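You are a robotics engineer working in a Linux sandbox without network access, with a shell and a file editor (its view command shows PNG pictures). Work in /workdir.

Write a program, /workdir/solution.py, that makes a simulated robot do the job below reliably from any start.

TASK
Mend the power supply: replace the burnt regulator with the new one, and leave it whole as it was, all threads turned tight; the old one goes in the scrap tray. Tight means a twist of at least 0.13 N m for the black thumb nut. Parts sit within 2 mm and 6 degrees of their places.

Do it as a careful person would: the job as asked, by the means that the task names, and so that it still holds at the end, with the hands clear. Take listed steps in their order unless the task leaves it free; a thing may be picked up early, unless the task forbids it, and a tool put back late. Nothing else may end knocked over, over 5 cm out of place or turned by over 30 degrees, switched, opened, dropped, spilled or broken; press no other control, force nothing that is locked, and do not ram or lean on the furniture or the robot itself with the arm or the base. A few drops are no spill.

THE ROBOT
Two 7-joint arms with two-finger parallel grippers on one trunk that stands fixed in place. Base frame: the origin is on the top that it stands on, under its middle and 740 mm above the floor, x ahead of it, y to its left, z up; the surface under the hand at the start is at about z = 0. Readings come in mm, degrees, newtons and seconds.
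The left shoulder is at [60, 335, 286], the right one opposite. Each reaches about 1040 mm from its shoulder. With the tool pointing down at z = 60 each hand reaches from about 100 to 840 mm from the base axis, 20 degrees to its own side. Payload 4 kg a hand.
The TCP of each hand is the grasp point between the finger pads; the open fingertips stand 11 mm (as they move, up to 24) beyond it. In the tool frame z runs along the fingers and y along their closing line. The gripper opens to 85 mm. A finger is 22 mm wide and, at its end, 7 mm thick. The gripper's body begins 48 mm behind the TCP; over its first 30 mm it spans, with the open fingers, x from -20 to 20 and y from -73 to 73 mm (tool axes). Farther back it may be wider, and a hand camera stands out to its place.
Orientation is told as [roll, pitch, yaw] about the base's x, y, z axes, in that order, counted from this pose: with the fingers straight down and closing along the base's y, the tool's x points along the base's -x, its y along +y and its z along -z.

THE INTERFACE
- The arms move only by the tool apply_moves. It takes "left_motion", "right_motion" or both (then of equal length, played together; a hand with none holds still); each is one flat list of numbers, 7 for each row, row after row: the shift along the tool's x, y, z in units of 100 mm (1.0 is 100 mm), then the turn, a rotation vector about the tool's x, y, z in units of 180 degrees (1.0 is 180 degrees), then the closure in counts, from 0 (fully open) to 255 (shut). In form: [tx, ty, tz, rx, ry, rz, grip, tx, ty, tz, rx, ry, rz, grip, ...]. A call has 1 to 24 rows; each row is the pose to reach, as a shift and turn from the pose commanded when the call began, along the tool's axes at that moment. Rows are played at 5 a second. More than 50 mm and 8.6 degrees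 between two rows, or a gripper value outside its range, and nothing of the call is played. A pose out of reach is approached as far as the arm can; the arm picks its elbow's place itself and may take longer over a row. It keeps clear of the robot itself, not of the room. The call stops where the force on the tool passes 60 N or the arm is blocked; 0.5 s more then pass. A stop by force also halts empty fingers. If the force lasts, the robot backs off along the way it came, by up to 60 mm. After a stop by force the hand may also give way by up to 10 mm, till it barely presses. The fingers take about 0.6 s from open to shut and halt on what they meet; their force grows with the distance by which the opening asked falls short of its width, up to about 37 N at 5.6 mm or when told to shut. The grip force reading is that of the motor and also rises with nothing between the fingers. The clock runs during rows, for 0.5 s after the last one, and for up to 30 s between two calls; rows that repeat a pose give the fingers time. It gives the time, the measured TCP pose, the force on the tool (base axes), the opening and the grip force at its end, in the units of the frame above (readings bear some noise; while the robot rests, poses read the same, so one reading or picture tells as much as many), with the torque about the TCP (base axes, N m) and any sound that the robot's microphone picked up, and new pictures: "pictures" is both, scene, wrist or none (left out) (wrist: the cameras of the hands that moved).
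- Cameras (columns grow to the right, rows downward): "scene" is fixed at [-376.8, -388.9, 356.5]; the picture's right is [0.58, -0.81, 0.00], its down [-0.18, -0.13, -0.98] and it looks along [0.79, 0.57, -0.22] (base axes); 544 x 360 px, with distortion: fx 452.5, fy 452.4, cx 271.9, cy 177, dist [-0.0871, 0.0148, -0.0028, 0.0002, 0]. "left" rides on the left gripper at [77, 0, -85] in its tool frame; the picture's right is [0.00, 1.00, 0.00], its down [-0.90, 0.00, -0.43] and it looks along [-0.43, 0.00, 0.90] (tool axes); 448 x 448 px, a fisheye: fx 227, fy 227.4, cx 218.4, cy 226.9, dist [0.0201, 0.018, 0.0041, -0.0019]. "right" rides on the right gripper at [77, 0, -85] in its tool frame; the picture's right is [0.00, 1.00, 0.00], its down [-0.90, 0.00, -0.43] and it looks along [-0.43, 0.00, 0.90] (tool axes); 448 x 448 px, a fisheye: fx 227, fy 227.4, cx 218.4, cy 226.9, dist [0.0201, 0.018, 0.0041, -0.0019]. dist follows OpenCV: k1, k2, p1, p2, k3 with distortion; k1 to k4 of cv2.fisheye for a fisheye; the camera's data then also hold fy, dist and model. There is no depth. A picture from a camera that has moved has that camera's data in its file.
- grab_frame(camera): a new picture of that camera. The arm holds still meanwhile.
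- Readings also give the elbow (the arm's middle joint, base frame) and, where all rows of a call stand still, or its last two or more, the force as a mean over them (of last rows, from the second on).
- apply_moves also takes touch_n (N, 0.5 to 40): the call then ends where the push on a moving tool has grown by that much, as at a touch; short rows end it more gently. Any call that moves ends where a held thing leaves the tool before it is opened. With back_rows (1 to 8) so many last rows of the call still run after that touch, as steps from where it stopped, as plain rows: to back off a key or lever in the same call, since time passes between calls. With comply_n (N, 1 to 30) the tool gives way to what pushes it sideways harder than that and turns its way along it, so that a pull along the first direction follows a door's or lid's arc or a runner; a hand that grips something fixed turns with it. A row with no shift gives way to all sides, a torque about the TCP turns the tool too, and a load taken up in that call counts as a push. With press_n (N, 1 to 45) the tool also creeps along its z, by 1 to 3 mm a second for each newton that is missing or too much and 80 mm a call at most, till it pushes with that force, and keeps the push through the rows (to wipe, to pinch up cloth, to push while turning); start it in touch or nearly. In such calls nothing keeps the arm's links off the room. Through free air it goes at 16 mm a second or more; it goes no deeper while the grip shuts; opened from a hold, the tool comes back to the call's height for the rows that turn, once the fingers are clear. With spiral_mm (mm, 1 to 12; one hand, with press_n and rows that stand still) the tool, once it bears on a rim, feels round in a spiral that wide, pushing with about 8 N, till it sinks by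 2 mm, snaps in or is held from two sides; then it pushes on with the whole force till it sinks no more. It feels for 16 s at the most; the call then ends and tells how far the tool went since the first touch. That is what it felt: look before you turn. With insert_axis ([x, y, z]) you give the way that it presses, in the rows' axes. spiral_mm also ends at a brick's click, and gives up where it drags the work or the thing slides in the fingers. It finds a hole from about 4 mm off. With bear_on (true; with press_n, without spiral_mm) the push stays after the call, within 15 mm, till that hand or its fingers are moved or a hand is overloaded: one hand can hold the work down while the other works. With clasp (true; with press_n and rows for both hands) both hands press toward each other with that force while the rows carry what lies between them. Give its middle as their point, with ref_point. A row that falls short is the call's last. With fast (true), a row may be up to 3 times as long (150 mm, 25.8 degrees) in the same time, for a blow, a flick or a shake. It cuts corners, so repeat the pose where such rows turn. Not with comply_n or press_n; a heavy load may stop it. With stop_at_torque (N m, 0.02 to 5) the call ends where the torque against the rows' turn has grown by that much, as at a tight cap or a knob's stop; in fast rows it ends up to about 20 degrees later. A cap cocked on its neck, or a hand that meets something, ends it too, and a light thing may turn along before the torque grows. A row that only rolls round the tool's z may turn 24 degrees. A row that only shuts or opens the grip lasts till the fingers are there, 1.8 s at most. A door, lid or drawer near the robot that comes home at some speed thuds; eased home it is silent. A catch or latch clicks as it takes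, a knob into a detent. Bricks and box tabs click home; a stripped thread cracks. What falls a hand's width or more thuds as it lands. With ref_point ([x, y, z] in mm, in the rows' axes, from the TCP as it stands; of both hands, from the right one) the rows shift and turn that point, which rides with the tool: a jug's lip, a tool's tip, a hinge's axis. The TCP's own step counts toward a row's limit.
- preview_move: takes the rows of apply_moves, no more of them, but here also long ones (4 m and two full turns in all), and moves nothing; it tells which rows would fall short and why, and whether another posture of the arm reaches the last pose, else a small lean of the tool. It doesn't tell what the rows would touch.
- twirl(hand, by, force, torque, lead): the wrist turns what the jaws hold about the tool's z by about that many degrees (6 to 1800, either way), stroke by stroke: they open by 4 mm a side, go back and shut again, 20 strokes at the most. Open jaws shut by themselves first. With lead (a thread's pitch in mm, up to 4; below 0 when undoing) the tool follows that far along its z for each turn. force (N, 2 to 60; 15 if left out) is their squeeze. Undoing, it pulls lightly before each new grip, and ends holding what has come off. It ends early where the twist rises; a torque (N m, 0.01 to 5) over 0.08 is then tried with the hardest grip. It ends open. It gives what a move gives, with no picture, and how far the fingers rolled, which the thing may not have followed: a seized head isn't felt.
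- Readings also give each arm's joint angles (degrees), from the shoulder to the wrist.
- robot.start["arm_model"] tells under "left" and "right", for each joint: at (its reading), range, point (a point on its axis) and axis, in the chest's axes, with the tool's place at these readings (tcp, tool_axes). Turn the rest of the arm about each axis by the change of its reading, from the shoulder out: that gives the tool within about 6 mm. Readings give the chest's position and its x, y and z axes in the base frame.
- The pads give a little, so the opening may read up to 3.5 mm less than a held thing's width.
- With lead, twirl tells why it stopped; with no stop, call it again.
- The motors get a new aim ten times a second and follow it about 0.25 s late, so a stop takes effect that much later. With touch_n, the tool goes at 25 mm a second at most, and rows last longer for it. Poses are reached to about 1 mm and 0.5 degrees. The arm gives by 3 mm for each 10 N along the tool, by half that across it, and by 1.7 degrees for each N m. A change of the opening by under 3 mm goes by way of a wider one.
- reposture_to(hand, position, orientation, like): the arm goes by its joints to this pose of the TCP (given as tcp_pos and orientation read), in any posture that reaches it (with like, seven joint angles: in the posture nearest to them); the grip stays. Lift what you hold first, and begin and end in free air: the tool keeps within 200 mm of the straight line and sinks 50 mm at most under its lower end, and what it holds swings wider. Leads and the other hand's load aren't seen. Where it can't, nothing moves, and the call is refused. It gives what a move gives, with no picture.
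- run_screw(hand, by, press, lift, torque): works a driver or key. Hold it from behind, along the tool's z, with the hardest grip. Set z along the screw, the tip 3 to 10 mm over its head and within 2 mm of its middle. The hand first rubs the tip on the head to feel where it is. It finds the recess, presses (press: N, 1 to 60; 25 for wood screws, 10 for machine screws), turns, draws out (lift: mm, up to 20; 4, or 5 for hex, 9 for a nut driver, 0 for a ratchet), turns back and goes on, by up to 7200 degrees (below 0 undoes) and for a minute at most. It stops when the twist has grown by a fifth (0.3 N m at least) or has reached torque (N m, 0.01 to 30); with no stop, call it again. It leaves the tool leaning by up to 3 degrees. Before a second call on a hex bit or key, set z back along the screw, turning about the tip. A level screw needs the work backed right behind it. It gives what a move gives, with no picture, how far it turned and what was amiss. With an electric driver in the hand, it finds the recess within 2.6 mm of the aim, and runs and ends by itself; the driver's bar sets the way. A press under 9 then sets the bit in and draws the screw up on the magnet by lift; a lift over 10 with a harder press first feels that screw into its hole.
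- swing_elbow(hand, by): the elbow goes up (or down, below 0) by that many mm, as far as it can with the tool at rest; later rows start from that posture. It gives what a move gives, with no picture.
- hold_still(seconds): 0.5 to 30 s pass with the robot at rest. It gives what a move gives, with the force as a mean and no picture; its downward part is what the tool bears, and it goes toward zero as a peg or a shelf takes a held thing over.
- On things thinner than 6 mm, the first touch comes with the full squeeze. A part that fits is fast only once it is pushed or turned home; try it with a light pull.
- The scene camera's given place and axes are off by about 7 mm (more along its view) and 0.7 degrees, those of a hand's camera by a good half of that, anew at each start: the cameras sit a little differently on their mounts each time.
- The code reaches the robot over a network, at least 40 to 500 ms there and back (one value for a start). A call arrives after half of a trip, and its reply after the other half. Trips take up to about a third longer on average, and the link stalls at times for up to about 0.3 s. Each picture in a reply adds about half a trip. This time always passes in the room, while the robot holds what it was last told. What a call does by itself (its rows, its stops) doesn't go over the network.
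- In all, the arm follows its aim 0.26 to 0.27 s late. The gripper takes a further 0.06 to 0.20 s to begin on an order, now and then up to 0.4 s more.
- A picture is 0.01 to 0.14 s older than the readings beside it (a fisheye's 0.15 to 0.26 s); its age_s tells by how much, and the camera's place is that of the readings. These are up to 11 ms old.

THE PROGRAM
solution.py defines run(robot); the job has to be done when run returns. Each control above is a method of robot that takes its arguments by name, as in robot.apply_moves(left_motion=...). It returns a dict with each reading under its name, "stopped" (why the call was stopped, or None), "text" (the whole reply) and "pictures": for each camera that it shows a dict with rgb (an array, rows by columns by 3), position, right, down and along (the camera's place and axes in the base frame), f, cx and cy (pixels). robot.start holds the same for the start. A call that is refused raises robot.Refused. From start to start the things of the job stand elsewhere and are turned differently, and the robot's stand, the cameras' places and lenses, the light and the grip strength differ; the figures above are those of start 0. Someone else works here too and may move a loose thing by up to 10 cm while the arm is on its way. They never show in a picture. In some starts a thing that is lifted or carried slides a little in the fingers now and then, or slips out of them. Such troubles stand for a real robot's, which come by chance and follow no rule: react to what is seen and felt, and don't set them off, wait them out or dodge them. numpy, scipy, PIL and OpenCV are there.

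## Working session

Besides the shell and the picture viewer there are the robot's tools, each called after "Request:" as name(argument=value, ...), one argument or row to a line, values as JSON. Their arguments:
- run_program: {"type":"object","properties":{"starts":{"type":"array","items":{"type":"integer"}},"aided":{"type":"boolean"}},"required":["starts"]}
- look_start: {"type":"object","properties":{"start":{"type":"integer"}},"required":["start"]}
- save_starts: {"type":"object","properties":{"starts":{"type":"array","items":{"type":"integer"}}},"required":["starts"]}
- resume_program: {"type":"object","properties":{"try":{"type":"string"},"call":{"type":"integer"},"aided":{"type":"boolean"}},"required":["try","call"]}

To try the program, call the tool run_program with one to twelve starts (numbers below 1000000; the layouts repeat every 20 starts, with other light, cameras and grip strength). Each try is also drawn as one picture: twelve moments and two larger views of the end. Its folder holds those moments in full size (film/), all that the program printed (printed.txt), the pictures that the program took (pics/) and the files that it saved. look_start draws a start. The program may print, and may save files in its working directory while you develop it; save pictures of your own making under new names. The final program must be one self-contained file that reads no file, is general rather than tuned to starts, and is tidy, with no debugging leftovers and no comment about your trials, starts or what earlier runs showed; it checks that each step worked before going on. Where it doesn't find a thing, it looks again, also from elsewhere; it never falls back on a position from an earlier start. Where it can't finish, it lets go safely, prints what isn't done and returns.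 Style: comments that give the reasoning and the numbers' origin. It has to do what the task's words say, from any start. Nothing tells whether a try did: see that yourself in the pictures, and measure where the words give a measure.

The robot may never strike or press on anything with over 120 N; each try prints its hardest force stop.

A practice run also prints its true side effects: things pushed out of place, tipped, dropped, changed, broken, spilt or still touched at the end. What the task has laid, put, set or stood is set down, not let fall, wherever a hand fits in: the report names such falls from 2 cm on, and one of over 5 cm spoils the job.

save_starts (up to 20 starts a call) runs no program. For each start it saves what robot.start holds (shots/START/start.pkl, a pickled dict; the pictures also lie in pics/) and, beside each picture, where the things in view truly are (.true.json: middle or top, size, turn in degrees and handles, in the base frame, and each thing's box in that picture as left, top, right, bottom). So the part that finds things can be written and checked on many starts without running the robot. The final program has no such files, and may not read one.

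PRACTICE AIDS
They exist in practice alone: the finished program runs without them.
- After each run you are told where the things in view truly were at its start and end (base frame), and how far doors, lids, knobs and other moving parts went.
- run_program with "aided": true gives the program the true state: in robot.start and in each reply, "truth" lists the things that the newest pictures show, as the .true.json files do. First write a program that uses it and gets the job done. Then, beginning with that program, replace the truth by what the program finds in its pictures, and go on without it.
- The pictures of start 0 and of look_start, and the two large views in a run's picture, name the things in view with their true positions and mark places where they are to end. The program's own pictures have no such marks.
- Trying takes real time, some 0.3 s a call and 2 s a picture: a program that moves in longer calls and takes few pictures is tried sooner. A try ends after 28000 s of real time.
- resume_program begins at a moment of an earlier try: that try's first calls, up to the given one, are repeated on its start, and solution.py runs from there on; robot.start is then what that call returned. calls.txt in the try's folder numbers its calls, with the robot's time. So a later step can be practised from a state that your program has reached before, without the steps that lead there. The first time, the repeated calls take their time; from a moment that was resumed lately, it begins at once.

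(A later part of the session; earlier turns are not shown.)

```bash
cd /workdir/dev; cat p0_head.py p1_vision.py
```

```text
"""Mend the power supply: swap its burnt regulator for the new one and close it again.

The leaflet builds the supply in the order regulator, heat sink, fan, cover, two thumb nuts. The
parts come off in the reverse order, wait on free spots of the bench, and go back the way round
they were. All seeing is done with the hand cameras: a thing is first picked out by its tint, then
a model of its edges is fitted to the picture. A held part is measured in the same picture as the
case, so neither a camera error nor a slide in the fingers spoils the aim. Every step is checked,
and is repeated from a fresh look if something has moved, slipped or is in the way.

Units are mm, degrees, N and N m.
"""

from collections import namedtuple

import cv2
import numpy as np
from scipy import ndimage
from scipy.spatial.transform import Rotation
# --------------------------------------------------------------------------
# Poses: 4x4 matrices, mm and degrees
# --------------------------------------------------------------------------

TOOL_DOWN = np.diag([-1.0, 1.0, -1.0])  # tool axes at roll = pitch = yaw = 0


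def pose(xyz=(0, 0, 0), yaw=0.0):
    """An upright frame at xyz, turned by yaw about the vertical."""
    c, s = np.cos(np.radians(yaw)), np.sin(np.radians(yaw))
    return np.array([[c, -s, 0, xyz[0]], [s, c, 0, xyz[1]], [0, 0, 1, xyz[2]], [0, 0, 0, 1.0]])


def twist(v):
    """The pose for a shift v[:3] and a rotation vector v[3:]."""
    T = np.eye(4)
    T[:3, :3] = cv2.Rodrigues(np.radians(np.asarray(v[3:], float)))[0]
    T[:3, 3] = v[:3]
    return T


def untwist(T):
    return np.r_[T[:3, 3], Rotation.from_matrix(T[:3, :3]).as_rotvec(degrees=True)]


def inv(T):
    out = np.eye(4)
    out[:3, :3] = T[:3, :3].T
    out[:3, 3] = -T[:3, :3].T @ T[:3, 3]
    return out


def apply(T, points):
    return np.asarray(points, float) @ T[:3, :3].T + T[:3, 3]


def shifted(T, dx=0.0, dy=0.0, dz=0.0):
    """T moved along the base's axes."""
    return pose((dx, dy, dz)) @ T


def yaw_of(T):
    """Heading of a part or of the tool, taken from its y axis (both have it level)."""
    return float(np.degrees(np.arctan2(-T[0, 1], T[1, 1])))


def tilt_of(T):
    return float(np.degrees(np.arccos(np.clip(T[2, 2], -1, 1))))


def wrap(angle):
    return (angle + 180.0) % 360.0 - 180.0


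def upright(T, z=0.0):
    """A thing at T, stood level at height z."""
    return pose((T[0, 3], T[1, 3], z), yaw_of(T))


def apart(A, B):
    """The level distance between two poses."""
    return float(np.linalg.norm(A[:2, 3] - B[:2, 3]))


def tool_pose(xyz, yaw):
    """The tool pointing straight down."""
    T = pose(xyz, yaw)
    T[:3, :3] = T[:3, :3] @ TOOL_DOWN
    return T


def tip_reach(gap):
    """How far the fingertips stand beyond the TCP (measured by touching the table)."""
    return float(np.interp(gap, [0, 11, 25, 38.5, 52, 65, 85], [23.9, 24.3, 23.9, 22.7, 20.5, 17.7, 10.9]))


# --------------------------------------------------------------------------
# Shapes: what a camera can see of a thing
# --------------------------------------------------------------------------

UP = (0.0, 0.0, 1.0)
DOWN = (0.0, 0.0, -1.0)


def leaning(out, angle):
    return np.cos(np.radians(angle)) * np.array(UP) + np.sin(np.radians(angle)) * np.array(out)


class Shape:
    """Points along a thing's edges, and solid blocks that hide what lies behind them.

    Each point has the edge's direction, the normals of the two faces that meet there (it shows
    if either faces the camera), and a shade: +1 if the left side of the edge, seen from outside,
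    is the brighter one, -1 if it is the darker one, 0 if that depends on the background.
    """

    def __init__(self):
        self.table = np.zeros((0, 13))
        self.blocks = np.zeros((0, 2, 3))

    def _add(self, points, along, face1, face2, shade):
        columns = [np.broadcast_to(c, points.shape) for c in (points, along, face1, face2)]
        self.table = np.vstack([self.table, np.hstack(columns + [np.full((len(points), 1), shade)])])

    def line(self, a, b, face1=UP, face2=UP, shade=0, margin=2.0, step=3.0):
        a, b = np.array(a, float), np.array(b, float)
        length = np.linalg.norm(b - a)
        at = np.linspace(margin, length - margin, max(2, round((length - 2 * margin) / step) + 1))
        self._add(a + np.outer(at, b - a) / length, (b - a) / length, face1, face2, shade)

    def rectangle(self, half_x, half_y, z, face=UP, lean=None, **more):
        """The level edges of a box, counter-clockwise, or lines on faces that lean outward."""
        corners = [(half_x, -half_y, z), (half_x, half_y, z), (-half_x, half_y, z), (-half_x, -half_y, z)]
        for i, out in enumerate([(1, 0, 0), (0, 1, 0), (-1, 0, 0), (0, -1, 0)]):
            faces = (face, out) if lean is None else [leaning(out, lean)] * 2
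            self.line(corners[i], corners[(i + 1) % 4], *faces, **more)

    def circle(self, x, y, z, radius, lean=0, shade=0, step=2.0):
        """A level circle, counter-clockwise, on a face that leans outward by so many degrees."""
        at = np.linspace(0, 2 * np.pi, max(8, round(2 * np.pi * radius / step)), endpoint=False)
        out = np.stack([np.cos(at), np.sin(at), 0 * at], 1)
        face = leaning(out, lean)
        self._add(np.array([x, y, z]) + radius * out, np.cross(UP, out), face, face, shade)

    def block(self, half_x, half_y, z0, z1, x=0.0, y=0.0):
        self.blocks = np.vstack([self.blocks, [[[x - half_x, y - half_y, z0], [x + half_x, y + half_y, z1]]]])

    def join(self, other, offset):
        self.table = np.vstack([self.table, other.table + np.r_[offset, np.zeros(10)]])
        self.blocks = np.vstack([self.blocks, other.blocks + offset])


def hand_shape(gap):
    """The gripper as blocks in the tool frame: pads, the links behind them, and the body."""
    shape, tip = Shape(), tip_reach(gap)
    for side in (-1, 1):
        shape.block(12.5, 8, tip - 45, tip + 1, y=side * (gap / 2 + 7))
        shape.block(14, 25, tip - 70, tip - 40, y=side * (gap / 2 + 24))
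        shape.block(21, 25, -100, tip - 50, y=side * (gap / 2 + 22))
    shape.block(22, 50, -100, tip - 60 - 0.3 * (85 - gap))
    return shape


# --------------------------------------------------------------------------
# Pictures and fitting shapes to them
# --------------------------------------------------------------------------

class View:
    """One picture of a hand's fisheye camera.

    mount is the camera's calibrated correction of its given place, shared by all its pictures.
    hiders maps the hand and the things on the table to (shape, pose): they can hide an edge.
    mat is the colour of the bench mat to this camera, against which all tints are judged.
    """

    def __init__(self, picture, mount, hiders, mat=None):
        self.rgb = picture["rgb"].astype(np.float32)
        self.given = np.eye(4)
        axes = np.array([picture["right"], picture["down"], picture["along"]], float).T
        self.given[:3, :3] = Rotation.from_matrix(axes).as_matrix()
        self.given[:3, 3] = picture["position"]
        self.focal = np.array([picture["f"], picture["fy"]], float)
        self.centre = np.array([picture["cx"], picture["cy"]], float)
        self.dist = np.array(picture["dist"], float)
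        self.mount, self.hiders = mount, hiders
        self.mat = self._commonest_green() if mat is None else mat

    def _commonest_green(self):
        rgb = self.rgb.reshape(-1, 3)
        return np.median(rgb[(rgb[:, 1] > 1.15 * rgb[:, 0]) & (rgb[:, 1] > rgb[:, 2]) & (rgb[:, 1] > 50)], axis=0)

    def camera(self):
        return self.given @ twist(self.mount)

    def pixels(self, points):
        """Pixels of points in the camera's frame (OpenCV's fisheye model)."""
        r = np.hypot(points[..., 0], points[..., 1]) + 1e-9
        angle = np.minimum(np.arctan2(r, points[..., 2]), 1.5)
        k, a2 = self.dist, angle * angle
        bent = angle * (1 + a2 * (k[0] + a2 * (k[1] + a2 * (k[2] + a2 * k[3]))))
        return points[..., :2] * (bent / r)[..., None] * self.focal + self.centre

    def project(self, points):
        return self.pixels(apply(inv(self.camera()), points))

    def sees(self, points, but=None, also=()):
        """Which base-frame points lie in the lens's round image and behind no hider (but one)."""
        px = self.project(points)
        seen = np.all((px > 6) & (px < np.array(self.rgb.shape[1::-1]) - 7), -1)
        seen &= np.linalg.norm(px - self.centre, axis=-1) < 1.08 * self.focal[0]
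        eye = self.camera()[:3, 3]
        for shape, T in [hider for key, hider in self.hiders.items() if key is not but] + list(also):
            start = apply(inv(T), eye)
            ray = (apply(inv(T), points[seen]) - start + 1e-9).T
            hidden = np.zeros(ray.shape[1], bool)
            for low, high in shape.blocks:
                a, b = (low - start)[:, None] / ray, (high - start)[:, None] / ray
                enter, leave = np.minimum(a, b).max(0), np.maximum(a, b).min(0)
                hidden |= (enter < leave) & (leave > 0) & (enter < 0.99)
            seen[seen] = ~hidden
        return seen

    def colours(self, px):
        px = np.asarray(px, np.float32)
        rgb = cv2.remap(self.rgb, px.reshape(len(px), -1, 2), None, cv2.INTER_CUBIC, borderMode=cv2.BORDER_REPLICATE)
        return rgb.reshape(px.shape[:-1] + (3,))

    def has_tint(self, points, tint):
        """Which points show a tint. Log ratios to the mat cancel the camera's gain and cast.

        Grey things have about 0.4 more red against green than the mat, and the tray has 2 more.
        Shadow dims the mat by up to 0.9. The blue cover counts as dark, like its slots and handle.
        """
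        ratio = np.log((np.maximum(self.colours(self.project(points)), 0) + 6) / (self.mat + 6))
        light = ratio[..., 1]
        red, blue = ratio[..., 0] - light, ratio[..., 2] - light
        mat = (np.hypot(red, blue) < 0.19) & (light > -1.0)
        return {
            "mat": mat,
            "solid": ~mat,
            "red": red > 0.95,
            "pale": (red > 0.19) & (red < 0.8) & (light > -0.55),
            "dark": ~mat & (red < 0.95) & ((light < -0.55) | (blue > red + 0.15)),
        }[tint]

    def visible_edges(self, thing, T):
        table = thing.shape.table
        to_eye = apply(inv(T), self.camera()[:3, 3]) - table[:, :3]
        to_eye /= np.linalg.norm(to_eye, axis=1, keepdims=True)
        facing = np.maximum((to_eye * table[:, 6:9]).sum(1), (to_eye * table[:, 9:12]).sum(1))
        return table[(facing > 0.12) & self.sees(apply(T, table[:, :3]), but=thing, also=[(thing.shape, T)])]


class Edges:
    """For each visible edge point of a thing, the picture's colour steps within reach px of it."""

    KEEP = 4  # candidates for each point

    def __init__(self, view, thing, T, reach):
        table = view.visible_edges(thing, T)
        self.view, self.points = view, table[:, :3]
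        self.px = view.project(apply(T, self.points))
        along = view.project(apply(T, self.points + 0.2 * table[:, 3:6])) - self.px
        along /= np.linalg.norm(along, axis=1, keepdims=True) + 1e-9
        self.normal = np.stack([along[:, 1], -along[:, 0]], 1)  # to the edge's left
        self.offset = self.strength = np.zeros((0, self.KEEP))
        if not len(table):
            return
        at = np.arange(-reach - 1.5, reach + 1.6, 0.5)
        across = self.px[:, None] + at[None, :, None] * self.normal[:, None]
        profile = sum(view.colours(across + k * along[:, None]) for k in (-1, 0, 1)) / 3
        step = profile[:, 2:] - profile[:, :-2]
        size = np.linalg.norm(step, axis=2)
        size[step.sum(2) * table[:, 12:13] < 0] = 0
        left, mid, right = size[:, :-2], size[:, 1:-1], size[:, 2:]
        # Steps are weighed against the brightness around them, so that shadow does not hide them.
        contrast = mid / (profile[:, 2:-2].mean(2) + 25)
        contrast[(mid < left) | (mid <= right) | (contrast < 0.05)] = 0
        exact = at[2:-2] + 0.25 * (left - right) / np.minimum(left - 2 * mid + right, -1e-6)
        best = np.argsort(-contrast, axis=1)[:, :self.KEEP]
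        self.offset = np.take_along_axis(exact, best, 1)
        self.strength = np.minimum(np.take_along_axis(contrast, best, 1) / 0.25, 1)

    def place(self, T, camera):
        """Where the points fall along their normals if the thing is at T."""
        return ((self.view.pixels(apply(inv(camera) @ T, self.points)) - self.px) * self.normal).sum(1)

    def match(self, placed, scale):
        """Each point's miss against its likeliest candidate, and a robust weight for it."""
        miss = self.offset - placed[:, None]
        weight = self.strength / (1 + (miss / scale) ** 2) ** 2
        best = weight.argmax(1)[:, None]
        return np.take_along_axis(miss, best, 1)[:, 0], np.take_along_axis(weight, best, 1)[:, 0]


# A fitted pose; score is the share of the visible edge points that lie on a clear colour step.
Fit = namedtuple("Fit", "pose score")

FLAT = (30, 30, 0, 0, 0, 30)  # a thing that stands on a known level: x, y and yaw are free
ROUGH = (30, 30, 6, 1, 1, 30)  # the same, to a camera whose place is not calibrated yet
SLID = (0, 0, 6, 0, 0, 0)
FREE = (10, 10, 10, 10, 10, 10)
MOUNT_SPREAD = (4, 4, 4, 0.5, 0.5, 0.5)  # a little over the stated error of a hand camera's place


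def fit(views, thing, T, spread=FLAT, reaches=(5, 2.5), calibrate=False):
    """Move a thing's shape from the pose T until its edges lie on the pictures' colour steps.

    spread tells how far the thing may plausibly be from T, along and about its own axes (0 holds
    that axis). With calibrate, the camera's mount is fitted too, and changed in place.
    """
    mount = views[0].mount
    spread = np.r_[spread, MOUNT_SPREAD if calibrate else np.zeros(6)]
    free = np.flatnonzero(spread)
    x = np.r_[np.zeros(6), mount]

    def placed(x):
        at, on_hand = T @ twist(x[:6]), twist(x[6:])
        return [e.place(at, e.view.given @ on_hand) for e in edges]

    def matched(now, scale):
        return [np.concatenate(v) for v in zip(*[e.match(p, scale) for e, p in zip(edges, now)])]

    for reach in reaches:
        edges = [Edges(view, thing, T @ twist(x[:6]), reach) for view in views]
        now = placed(x)
        nudged = [np.concatenate(placed(x + 0.01 * np.eye(12)[i])) for i in free]
        slopes = (np.stack(nudged, 1) - np.concatenate(now)[:, None]) / 0.01
        for scale in np.geomspace(0.8 * reach, 0.2 * reach + 0.2, 6):
            miss, weight = matched(now, scale)
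            normal = slopes.T @ (slopes * weight[:, None]) + np.diag(spread[free] ** -2.0)
            x[free] += np.linalg.solve(normal, slopes.T @ (weight * miss) - x[free] / spread[free] ** 2)
            now = placed(x)
        mount[:] = x[6:]
    miss, weight = matched(now, 1.0)
    on_edge = (np.abs(miss) < 0.8) & (weight > 0.3)
    return Fit(T @ twist(x[:6]), float(on_edge.sum() / max(len(miss), 30)))


def best_fit(view, thing, T, spread, drops=(0,)):
    """Fit from several starts, because rows of fins and slots also match when shifted.
    Of fits that are about as good, the one nearest to T wins."""
    shifts = [(0, 0)] + [(-4, 0), (4, 0)] * (spread[0] > 1) + [(0, -4), (0, 4)] * (spread[1] > 1)
    starts = [T @ pose((*shift, -drop)) for drop in drops for shift in shifts]
    best = max((fit([view], thing, start, spread) for start in starts),
               key=lambda found: found.score - 0.01 * np.linalg.norm(untwist(inv(T) @ found.pose)))
    return fit([view], thing, best.pose, spread, reaches=(2.5,))
```

```bash
cd /workdir/dev; cat p2_things.py
```

```text
# --------------------------------------------------------------------------
# The things of the job. Sizes were measured by fitting edges to close pictures from several
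# sides. A thing's origin is under its middle; all parts sit in the case with its x along theirs.
# --------------------------------------------------------------------------


class Thing:
    """size: half length, half width, height. patch: a prism of one tint by which it is picked out,
    as (tint, half length, half width, lower z, upper z). It looks alike when turned by symmetry."""

    symmetry = 180
    sure = 0.62  # true fits score 0.7 and more, chance ones seldom over 0.55
    lost = False  # it has fallen, and pose is where it was let go

    def __init__(self):
        self.pose = None
        self.shape = Shape()
        self.outline(self.shape)

    def recognise(self, view, T):
        """The pose of a fitted look-alike if it is this thing, turned as near as may be to its last."""
        turn = 0 if self.pose is None else wrap(yaw_of(self.pose) - yaw_of(T))
        return T @ pose(yaw=self.symmetry * round(turn / self.symmetry))


# The tool's pose in a part's frame, the width between the fingers, and whether it suits the case.
Grip = namedtuple("Grip", "pose width plain")


class Part(Thing):
    """seat: its place in the case. lead: how far above the seat it meets its guides. holds: where
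    the fingers can close on it, as (turn of their line from its y, width, height of their tips)."""

    play_in_hand = (6, 0.5, 6, 0, 0, 0.3)  # the pads hold its y, and one picture tells a small tilt poorly
    seated = False

    def foot(self):
        x, y = np.meshgrid(np.linspace(-1, 1, 9), np.linspace(-1, 1, 5))
        return np.dstack([x * self.size[0], y * self.size[1], 0 * x]).reshape(-1, 3)

    def grips(self):
        """Only the first hold, from straight above, leaves the hand room in the case. The other
        grips get a part away from a neighbour on the bench."""
        grips = []
        for lean in (0, -25, 25):
            for hold in self.holds:
                yaw, width, tips = hold
                for turn in range(0, 360, 180 if self.symmetry >= 90 else 45):
                    corner = 11 * abs(np.sin(np.radians(lean)))  # half a finger's width, dipping
                    at_tips = pose((0, 0, tips + corner), yaw + turn) @ twist((0, 0, 0, 0, lean, 0))
                    tool = at_tips @ tool_pose((0, 0, tip_reach(width)), 0)
                    grips.append(Grip(tool, width, lean == 0 and hold is self.holds[0]))
        return grips


class Nut(Part):
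    size, patch, symmetry = (11.5, 11.5, 12), ("solid", 10, 10, 4, 11), 1
    holds, lead = [(0, 22, 2.5)], 7
    play_in_hand = SLID  # it is too small for its size to tell its distance
    risen, tried = 0.0, False  # how far it is up its stud, and whether it has been set on it before

    def __init__(self, name, x):
        super().__init__()
        self.name, self.seat = name, (x, 0, 103)

    def outline(self, shape):
        shape.circle(0, 0, 11.3, 11, lean=-82, shade=-1)  # black all over: only its skyline shows
        shape.circle(0, 0, 5.2, 11, lean=82, shade=-1)
        shape.circle(0, 0, 12, 2.2, shade=-1)
        shape.block(7.5, 7.5, 1, 11)


class Cover(Part):
    name, size, patch = "cover", (66, 38, 72), ("dark", 66, 38, 3, 54)
    seat, holds, lead = (0, 0, 48), [(90, 12, 57.5)], 12  # held by its handle
    play_in_hand = (0.5, 6, 6, 5, 0, 0.3)  # it can swing, which moves its foot far

    def outline(self, shape):
        shape.rectangle(65.9, 37.9, 55, step=4)
        shape.rectangle(65.9, 37.9, 0, face=DOWN, step=4)
        shape.rectangle(6.1, 23.7, 69, lean=-80, shade=-1, margin=4)  # the handle
        for side in (-1, 1):
            for x in side * np.array([12, 18, 24, 30]):  # the air slots
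                shape.line((x + 1.46, -20, 55), (x + 1.46, 20, 55), shade=-1, step=9)
                shape.line((x - 1.46, 20, 55), (x - 1.46, -20, 55), shade=-1, step=9)
        shape.block(65, 37, 0.5, 54.5)
        shape.block(5, 22, 55, 70)


class Fan(Part):
    name, size, patch, symmetry = "fan", (25, 25, 15), ("solid", 25, 25, 1, 14), 90
    seat, holds, lead = (0, 0, 83), [(0, 50, 3), (90, 50, 3)], 7

    def outline(self, shape):
        shape.rectangle(24.9, 24.9, 15, margin=5)
        shape.rectangle(24.9, 24.9, 0, face=DOWN, margin=5)
        shape.circle(0, 0, 15, 9.6, shade=1)  # the label
        for x in (-20, 20):
            for y in (-20, 20):
                shape.circle(x, y, 15, 1.8, shade=-1)
        shape.block(24, 24, 0.5, 14.5)


class Sink(Part):
    name, size, patch = "heat sink", (39, 25, 28), ("solid", 39, 25, 0, 5)
    seat, holds, lead = (0, 0, 62), [(0, 50, 3), (90, 50, 8)], 13

    def outline(self, shape):
        for side in (-1, 1):
            shape.line((39 * side, -25, 5.3), (39 * side, 25, 5.3), UP, (side, 0, 0), margin=4, step=2)
            shape.circle(32 * side, 0, 5.3, 2.7, lean=80, shade=-1)
            shape.line((-22, 25 * side, 20), (22, 25 * side, 20), (0, -side, 0), (0, -side, 0), step=4)
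            for end in (-1, 1):
                shape.line((27 * end, 25 * side, 5.3), (36 * end, 25 * side, 5.3), UP, (0, side, 0), margin=0)
        for x in range(-24, 25, 4):  # the fins' tops
            shape.line((x + 1, -12, 20.3), (x + 1, 12, 20.3), shade=1, margin=0, step=24)
            shape.line((x - 1, 12, 20.3), (x - 1, -12, 20.3), shade=1, margin=0, step=24)
        shape.block(38.5, 24.5, 0.5, 4.5)
        shape.block(24.5, 24.5, 4, 20)


class Regulator(Part):
    size, patch = (20, 18, 14), ("pale", 20, 18, 14, 14)
    seat, holds, lead = (0, 0, 48), [(0, 36, 6.8), (90, 40, 3)], 6  # 6.8 is clear of the socket's 5.6 mm rim

    def __init__(self, burnt):
        super().__init__()
        self.name, self.burnt = "burnt regulator" if burnt else "new regulator", burnt

    def outline(self, shape):
        shape.rectangle(19.9, 17.9, 13.7, lean=-80, margin=3, step=2)  # the lid's skyline
        shape.rectangle(19.9, 17.9, 12, lean=80, shade=1, margin=3, step=2)  # where it meets the black body
        shape.rectangle(20, 17.5, 0, face=DOWN, margin=4, step=4)
        shape.block(19.5, 17, 0.5, 13.5)

    def recognise(self, view, T):
        """The burnt one has a brown stain. The new one's bold line of print lies on its +y side."""
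        x, y = np.meshgrid(np.arange(-13.0, 14), np.arange(-13.0, 14))
        rgb = view.colours(view.project(apply(T, np.dstack([x, y, 0 * x + 14])))) + 6
        brown = np.log(rgb[..., 0] / rgb[..., 2])
        if (np.percentile(brown, 90) - np.percentile(brown, 10) > 0.3) != self.burnt:
            return None
        if self.burnt:
            return super().recognise(view, T)
        grey = rgb.mean(2)
        ink = 1 - grey / ndimage.grey_closing(grey, size=(11, 11))
        return T if ink[np.abs(y - 5) < 4].mean() > ink[np.abs(y + 5) < 4].mean() else T @ pose(yaw=180)


class Tray(Thing):
    name, size, patch = "scrap tray", (60, 50, 26), ("red", 59, 49, 3, 25)
    floor = 4
    sure = 0.4  # its rim is faint, but its tint is unmistakable

    def outline(self, shape):
        shape.rectangle(59.6, 49.2, 25, margin=12, step=4)


class Case(Thing):
    """The case with the parts that are seated in it; their poses follow its own."""

    name, size = "power supply", (86, 68, 120)

    def __init__(self, parts):
        self.parts, self.pose = parts, None
        self.rebuild()

    def rebuild(self):
        self.shape = shape = Shape()
        shape.block(84, 54, 0, 44)
        for side in (-1, 1):
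            # Rounded edges and the black rails show sharply only as skylines, on their far sides.
            inward_x, inward_y = [(-side, 0, 0)] * 2, [(0, -side, 0)] * 2
            shape.line((85.9 * side, -48, 45.3), (85.9 * side, 48, 45.3), *inward_x, step=5)
            shape.line((-78, 55.9 * side, 45.3), (78, 55.9 * side, 45.3), *inward_y, step=5)
            shape.line((62.6 * side, -33 * side, 61), (62.6 * side, 33 * side, 61), *inward_x, shade=-1)
            shape.line((56 * side, 33.8 * side, 48.7), (-56 * side, 33.8 * side, 48.7), shade=-1, step=4)  # the board
            shape.circle(52 * side, 0, 110, 1.7, lean=-82, shade=1)  # a stud's tip
            shape.block(1.5, 1.5, 48, 108, x=52 * side)
            shape.block(1.2, 35, 46, 59, x=61.3 * side)
            for y in (-22, 22):  # the capacitors' bright tops
                shape.circle(49.5 * side, y, 67.2, 5, shade=1)
                shape.block(4.5, 4.5, 48, 66, x=49.5 * side, y=y)
        inside = [part for part in self.parts if part.seated]
        for part in inside:
            shape.join(part.shape, part.seat)
        closed = any(isinstance(part, Cover) for part in inside)
        self.patch = ("dark", 66, 38, 51, 102) if closed else ("solid", 86, 56, 3, 45)

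    def seat_of(self, part):
        return self.pose @ pose(part.seat)

    def find_front(self, views):
        """Turn the pose so that the knob and the two terminals stick out at -y, as they do."""
        def controls_seen(T):
            hits = 0
            for x, tint in ((14, "dark"), (48, "red"), (66, "dark")):
                points = apply(T, [(x + dx, y, 24) for dx in (-2, 0, 2) for y in (-60, -62, -64)])
                hits += sum((view.has_tint(points, tint) & view.sees(points, self, [(self.shape, T)])).sum() for view in views)
            return hits

        self.pose = max((self.pose, self.pose @ pose(yaw=180)), key=controls_seen)


# --------------------------------------------------------------------------
# The bench: finding things on it, and room for the hand and for parts
# --------------------------------------------------------------------------

CELL = 3.0
CORNER = np.array([-120.0, -640.0])  # the mapped part of the bench spans what the arms can work on
CELLS = np.stack(np.meshgrid(np.arange(CORNER[0], 640, CELL), np.arange(CORNER[1], 640, CELL), indexing="ij"), -1)


def cells_at(z):
    return np.dstack([CELLS, np.full(CELLS.shape[:2], float(z))])


def search(view, thing, count=4):
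    """The likeliest upright poses of a thing: where a patch of its size and tint has a border of another.

    A prism's footprint is what shows its tint both at its lower and at its upper level.
    """
    tint, half_x, half_y, *levels = thing.patch
    shown = np.minimum(*[view.sees(points, but=thing) * (2.0 * view.has_tint(points, tint) - 1)
                         for points in map(cells_at, levels)])
    span = int((np.hypot(half_x, half_y) + 9) / CELL)
    x, y = CELL * np.mgrid[-span:span + 1, -span:span + 1]
    yaws = np.arange(0, thing.symmetry, 7.5)
    scores = []
    for yaw in np.radians(yaws):
        out = np.maximum(np.abs(x * np.cos(yaw) + y * np.sin(yaw)) - half_x, np.abs(y * np.cos(yaw) - x * np.sin(yaw)) - half_y)
        inside, border = out < -1, (out > 2) & (out < 9)
        scores.append(cv2.filter2D(shown, -1, (inside / inside.sum() - border / border.sum()) / 2))
    score, best_yaw = np.max(scores, 0), yaws[np.argmax(scores, 0)]
    poses = []
    while len(poses) < count and score.max() > 0.5:
        cell = np.unravel_index(score.argmax(), score.shape)
        poses.append(pose((*CELLS[cell], 0), best_yaw[cell]))
        score[np.linalg.norm(CELLS - CELLS[cell], axis=-1) < half_x + half_y] = 0
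    return poses


def on_mat(view, thing, T):
    """Whether a fair share of the thing's surroundings is mat, unlike those of the leaflet's drawings."""
    at = np.linspace(0, 2 * np.pi, 40)
    ring = apply(upright(T), (np.hypot(*thing.size[:2]) + 10) * np.stack([np.cos(at), np.sin(at), 0 * at], 1))
    return view.has_tint(ring, "mat").mean() > 0.25


class Bench:
    """Where the mat was bare when last seen. What is neither bare nor a known thing counts as tall."""

    def __init__(self):
        self.bare = np.zeros(CELLS.shape[:2], bool)

    def update(self, view):
        points, eye = cells_at(0), view.camera()[:3, 3]
        steep = np.linalg.norm(CELLS - eye[:2], axis=-1) < 1.5 * eye[2]  # flatter rays land too vaguely
        seen = view.sees(points) & steep
        self.bare[seen] = view.has_tint(points, "mat")[seen]

    def room(self, things, but=None):
        """A function that tells how far points are, on the level, from anything that reaches up to them."""
        unknown, height = ~self.bare, np.zeros(self.bare.shape)
        for thing in things:
            out = (np.abs(apply(inv(upright(thing.pose)), cells_at(0))[..., :2]) - thing.size[:2]).max(-1)
            height = np.maximum(height, thing.size[2] * (out < 0) * (thing is not but))
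            unknown &= out > 15 + 0.3 * thing.size[2]  # it accounts for the blur and shadow around it too
        height[ndimage.binary_opening(unknown, iterations=2, border_value=1)] = np.inf
        levels = np.array([0, 32, 80, 125])  # above the bench, the low parts, the cover and the case
        distance = np.stack([CELL * ndimage.distance_transform_edt(height <= level) for level in levels])

        def room_at(points):
            cell = np.clip(np.round((points[..., :2] - CORNER) / CELL).astype(int), 0, np.array(height.shape) - 1)
            level = np.maximum(np.searchsorted(levels, points[..., 2]) - 1, 0)
            return distance[level, cell[..., 0], cell[..., 1]]

        return room_at
```

```bash
cd /workdir/dev; cat p3_arm.py
```

```text
# --------------------------------------------------------------------------
# An arm
# --------------------------------------------------------------------------

PLAY = 14  # the fingers open this much wider than a part
CARRY = 135  # the lowest point of the hand or its load travels at this height: 15 mm over the case's handle
ROW_UNITS = np.array([100, 100, 100, 180, 180, 180])


class Upset(Exception):
    """A step went otherwise than planned; it is worth looking again and repeating it."""


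class Failed(Exception):
    """The job cannot be finished."""


class Arm:
    """Moves are given in the base frame. Rows count from the commanded pose, which is not read
    back, so aim keeps an estimate of it. A held part is in part, its pose in the tool frame in held."""

    def __init__(self, robot, side):
        self.robot, self.side = robot, side
        self.sign = 1 if side == "left" else -1
        self.shoulder = np.array([60.0, 335.0 * self.sign])
        self.mount, self.mat, self.calibrated = np.zeros(6), None, False
        self.part = self.held = self.grip = None
        self._read(robot.start)
        self.aim, self.opening = self.tool, 85

    def _read(self, reply):
        self.reply = reply
        self.tool = tool_pose(self.reading("tcp_pos"), 0)
        self.tool[:3, :3] = Rotation.from_euler("xyz", self.reading("orientation"), degrees=True).as_matrix() @ TOOL_DOWN
        self.gap = self.reading("finger_gap")

    def reading(self, name):
        return self.reply[f"{self.side}_{name}"]

    # ---- where the arm can go ----

    def bearing(self, xy):
        out = np.asarray(xy)[..., :2] - self.shoulder
        return np.degrees(np.arctan2(out[..., 1], out[..., 0]))

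    def strain(self, xy):
        """How far a place lies outside the ring round the shoulder in which the hand works with ease.
        Pointing down at the bench, it reaches from about 240 to 720 mm."""
        return np.maximum(np.abs(np.linalg.norm(np.asarray(xy)[..., :2] - self.shoulder, axis=-1) - 470) - 170, 0)

    def facing(self, xyz, turn):
        """The tool pointing down with the wrist at a turn: 0 has the camera away from the shoulder."""
        return tool_pose(xyz, self.bearing(xyz) + 180 + turn)

    def turn_at(self, T, near=0.0):
        return near + wrap(yaw_of(T) - self.bearing(T[:2, 3]) - 180 - near)

    def _way(self, stops, step, turn_step):
        """Poses from the aim through the stops. The wrist never turns through the end of its range,
        and straight lines are bent away from the shoulder where they would come too near it."""
        poses, start = [], self.aim
        turn = self.turn_at(start, near=-self.sign * self.reading("joint angles")[6])
        for goal in stops:
            a, b = start[:3, 3], goal[:3, 3]
            nearest = min(np.linalg.norm(p[:2] - self.shoulder) for p in (a, b))

            def points(count):
                line = np.linspace(a, b, count + 1)
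                out = line[:, :2] - self.shoulder
                line[:, :2] = self.shoulder + out * np.maximum(nearest / np.linalg.norm(out, axis=1, keepdims=True), 1)
                return line

            end_turn = self.turn_at(goal, near=0.1 * turn)  # a little slack, so that noise cannot cost a full turn
            sweep = end_turn - turn + self.bearing(b) - self.bearing(a)
            lean_a, lean_b = (untwist(inv(tool_pose(T[:3, 3], yaw_of(T))) @ T) for T in (start, goal))
            length = 20 * np.linalg.norm(np.diff(points(20), axis=0), axis=1).max()
            count = int(max(length / step, (abs(sweep) + np.linalg.norm(lean_b - lean_a)) / turn_step)) + 1
            for share, point in zip(np.linspace(0, 1, count + 1)[1:], points(count)[1:]):
                poses.append(tool_pose(point, yaw_of(start) + share * sweep) @ twist(lean_a + share * (lean_b - lean_a)))
            start, turn = goal, end_turn
        return poses

    def above(self, T, z=0.0):
        """T raised to the travelling height, and to z at least."""
        hang = T[2, 3] - (T @ self.held)[2, 3] if self.part else 24
        return shifted(T, dz=max(0, max(z, CARRY + hang) - T[2, 3]))

    def _stops(self, goals, detour):
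        """Up, across and down to each goal. A detour turns the wrist over the middle of the bench,
        where the camera swings clear of the robot's own columns."""
        stops = [self.aim]
        for goal in goals:
            start, end = self.above(stops[-1], goal[2, 3]), self.above(goal, stops[-1][2, 3])
            middle = [self.facing((280, 0, end[2, 3]), self.turn_at(T)) for T in (start, end)]
            stops += [start, *middle * detour, end, goal]
        return stops[1:]

    def _is_open(self, stops):
        try:
            reply = self.robot.preview_move(**self._rows(self._way(stops, 300, 120), unwind=True))
        except self.robot.Refused:  # too long a way to be previewed
            return False
        return "every row is in reach" in reply["text"]

    def reaches(self, *goals):
        """Whether the hand can travel to these poses in turn. A move would just fall short, unannounced."""
        return any(self._is_open(self._stops(goals, detour)) for detour in (False, True))

    # ---- moves ----

    def _rows(self, poses, unwind=False):
        """A preview's long rows take their turns literally, so there they have to count on past 180 degrees."""
        rows, last = [], np.zeros(3)
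        for T in poses:
            move = untwist(inv(self.aim) @ T)
            if unwind and move[3:] @ last < 0 and np.linalg.norm(move[3:] - last) > 180:
                move[3:] *= 1 - 360 / np.linalg.norm(move[3:])
            last = move[3:]
            rows += [*map(float, move / ROW_UNITS), round((85 - self.opening) * 3)]
        return {f"{self.side}_motion": rows}

    def _play(self, poses, **options):
        """Play the rows, and tell whether they all ran. A load that is lost on the way is an upset."""
        for first in range(0, len(poses), 24):
            self._read(self.robot.apply_moves(**self._rows(poses[first:first + 24]), **options))
            stopped = self.reply["stopped"]
            self.aim = self.tool if stopped or "press_n" in options else poses[first:first + 24][-1]
            if self.part and (self.gap < self.grip.width - 5 or "left the tool" in (stopped or "")):
                part, self.part = self.part, None
                part.pose, part.lost = self.tool @ self.held, True
                raise Upset(f"the {part.name} slipped out")
            if stopped:
                return False
        return True

    def _arrive(self, goal):
        """The joints stick and slip, which scatters each arrival by 0.8 mm. So the reading corrects
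        the estimate of the commanded pose by half only."""
        for _ in range(3):
            miss = untwist(inv(goal) @ self.tool)
            if np.linalg.norm(miss[:3]) < 8 and np.linalg.norm(miss[3:]) < 3:
                self.aim = goal @ twist(miss / 2)
                return
            self._play([self.aim])
        self.aim = self.tool
        raise Upset("the hand fell short of its goal")

    def go(self, goal, step=40):
        if not self._play(self._way([goal], step, 8) + [goal]):
            raise Upset("the hand was stopped")
        self._arrive(goal)

    def align(self, goal, tolerance=0.6):
        """Nudge the hand until it stands on the goal, or as near as four arrivals bring it."""
        for _ in range(4):
            miss = untwist(inv(goal) @ self.tool)
            if np.hypot(*miss[:2]) < tolerance and abs(miss[2]) < 1.2 and np.abs(miss[3:]).max() < 0.7:
                return
            self.go(goal, step=5)

    def rise(self, z=0.0):
        goal = self.above(self.aim, z)
        if goal[2, 3] > self.aim[2, 3] + 3:
            self.go(goal, step=12 if self.part else 25)

    def travel(self, goal):
        """Go to the goal's place, but not below the travelling height."""
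        self.rise()
        goal = self.above(goal)
        ways = [self._stops([goal], detour) for detour in (False, True)]
        stops = next(filter(self._is_open, ways), None)
        if stops is None:
            raise Upset("the hand's way is barred")
        if not self._play(self._way(stops, 30 if self.part else 40, 8) + [goal]):
            raise Upset("the hand was stopped")
        self._arrive(goal)

    def feel(self, goal, step=2, force=4):
        """Move until something is touched, and tell whether it was. The stop comes 0.25 s late, so
        rows of 2 mm keep the push under 12 N; longer rows (25 mm/s) are for ways that should be free."""
        touched = not self._play(self._way([goal], step, 4), touch_n=force)
        if not touched:
            self._arrive(goal)
        return touched

    def descend(self, goal):
        if self.feel(goal, step=15, force=6):
            raise Upset("something is in the way")

    def spiral(self):
        """Press on and feel round for the hole; 4 mm is well over the error of the aim."""
        self._play([self.aim] * 3, press_n=10, spiral_mm=4)

    def roll(self, angle, rise=0.0, step=23.5, **options):
        """Turn about the tool's own axis, counter-clockwise from above; tell whether it ran to its end."""
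        shares = np.linspace(0, 1, int(abs(angle) / step) + 2)[1:]
        return self._play([self.aim @ pose((0, 0, -rise * share), -angle * share) for share in shares], **options)

    def pull(self, rise):
        """Rise by so much, and tell how hard the hand is then held back."""
        self._play([shifted(self.aim, dz=rise)] * 3)
        return -self.reply.get(f"{self.side}_mean force", self.reading("ft_force"))[2]

    def open(self):
        self.opening = self.grip.width + PLAY
        self._play([self.aim])

    def close(self):
        self.opening = 0
        self._play([self.aim])
        if abs(self.gap - self.grip.width) > 3.5:  # the pads give by up to that much
            self.open()
            raise Upset("the fingers missed")

    def picture(self):
        """A picture is up to 0.26 s older than the place given with it, so the arm must be at rest."""
        for _ in range(4):
            before = self.tool
            self._play([self.aim])
            if np.abs(untwist(inv(before) @ self.tool) * [1, 1, 1, 3, 3, 3]).max() < 0.8:
                break
        return self.robot.grab_frame(camera=self.side)["pictures"][self.side]

    def park(self):
        """Beside the robot, clear of the other arm's work and above all that stands on the bench."""
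        self.travel(self.facing((300, 560 * self.sign, 340), 0))
```

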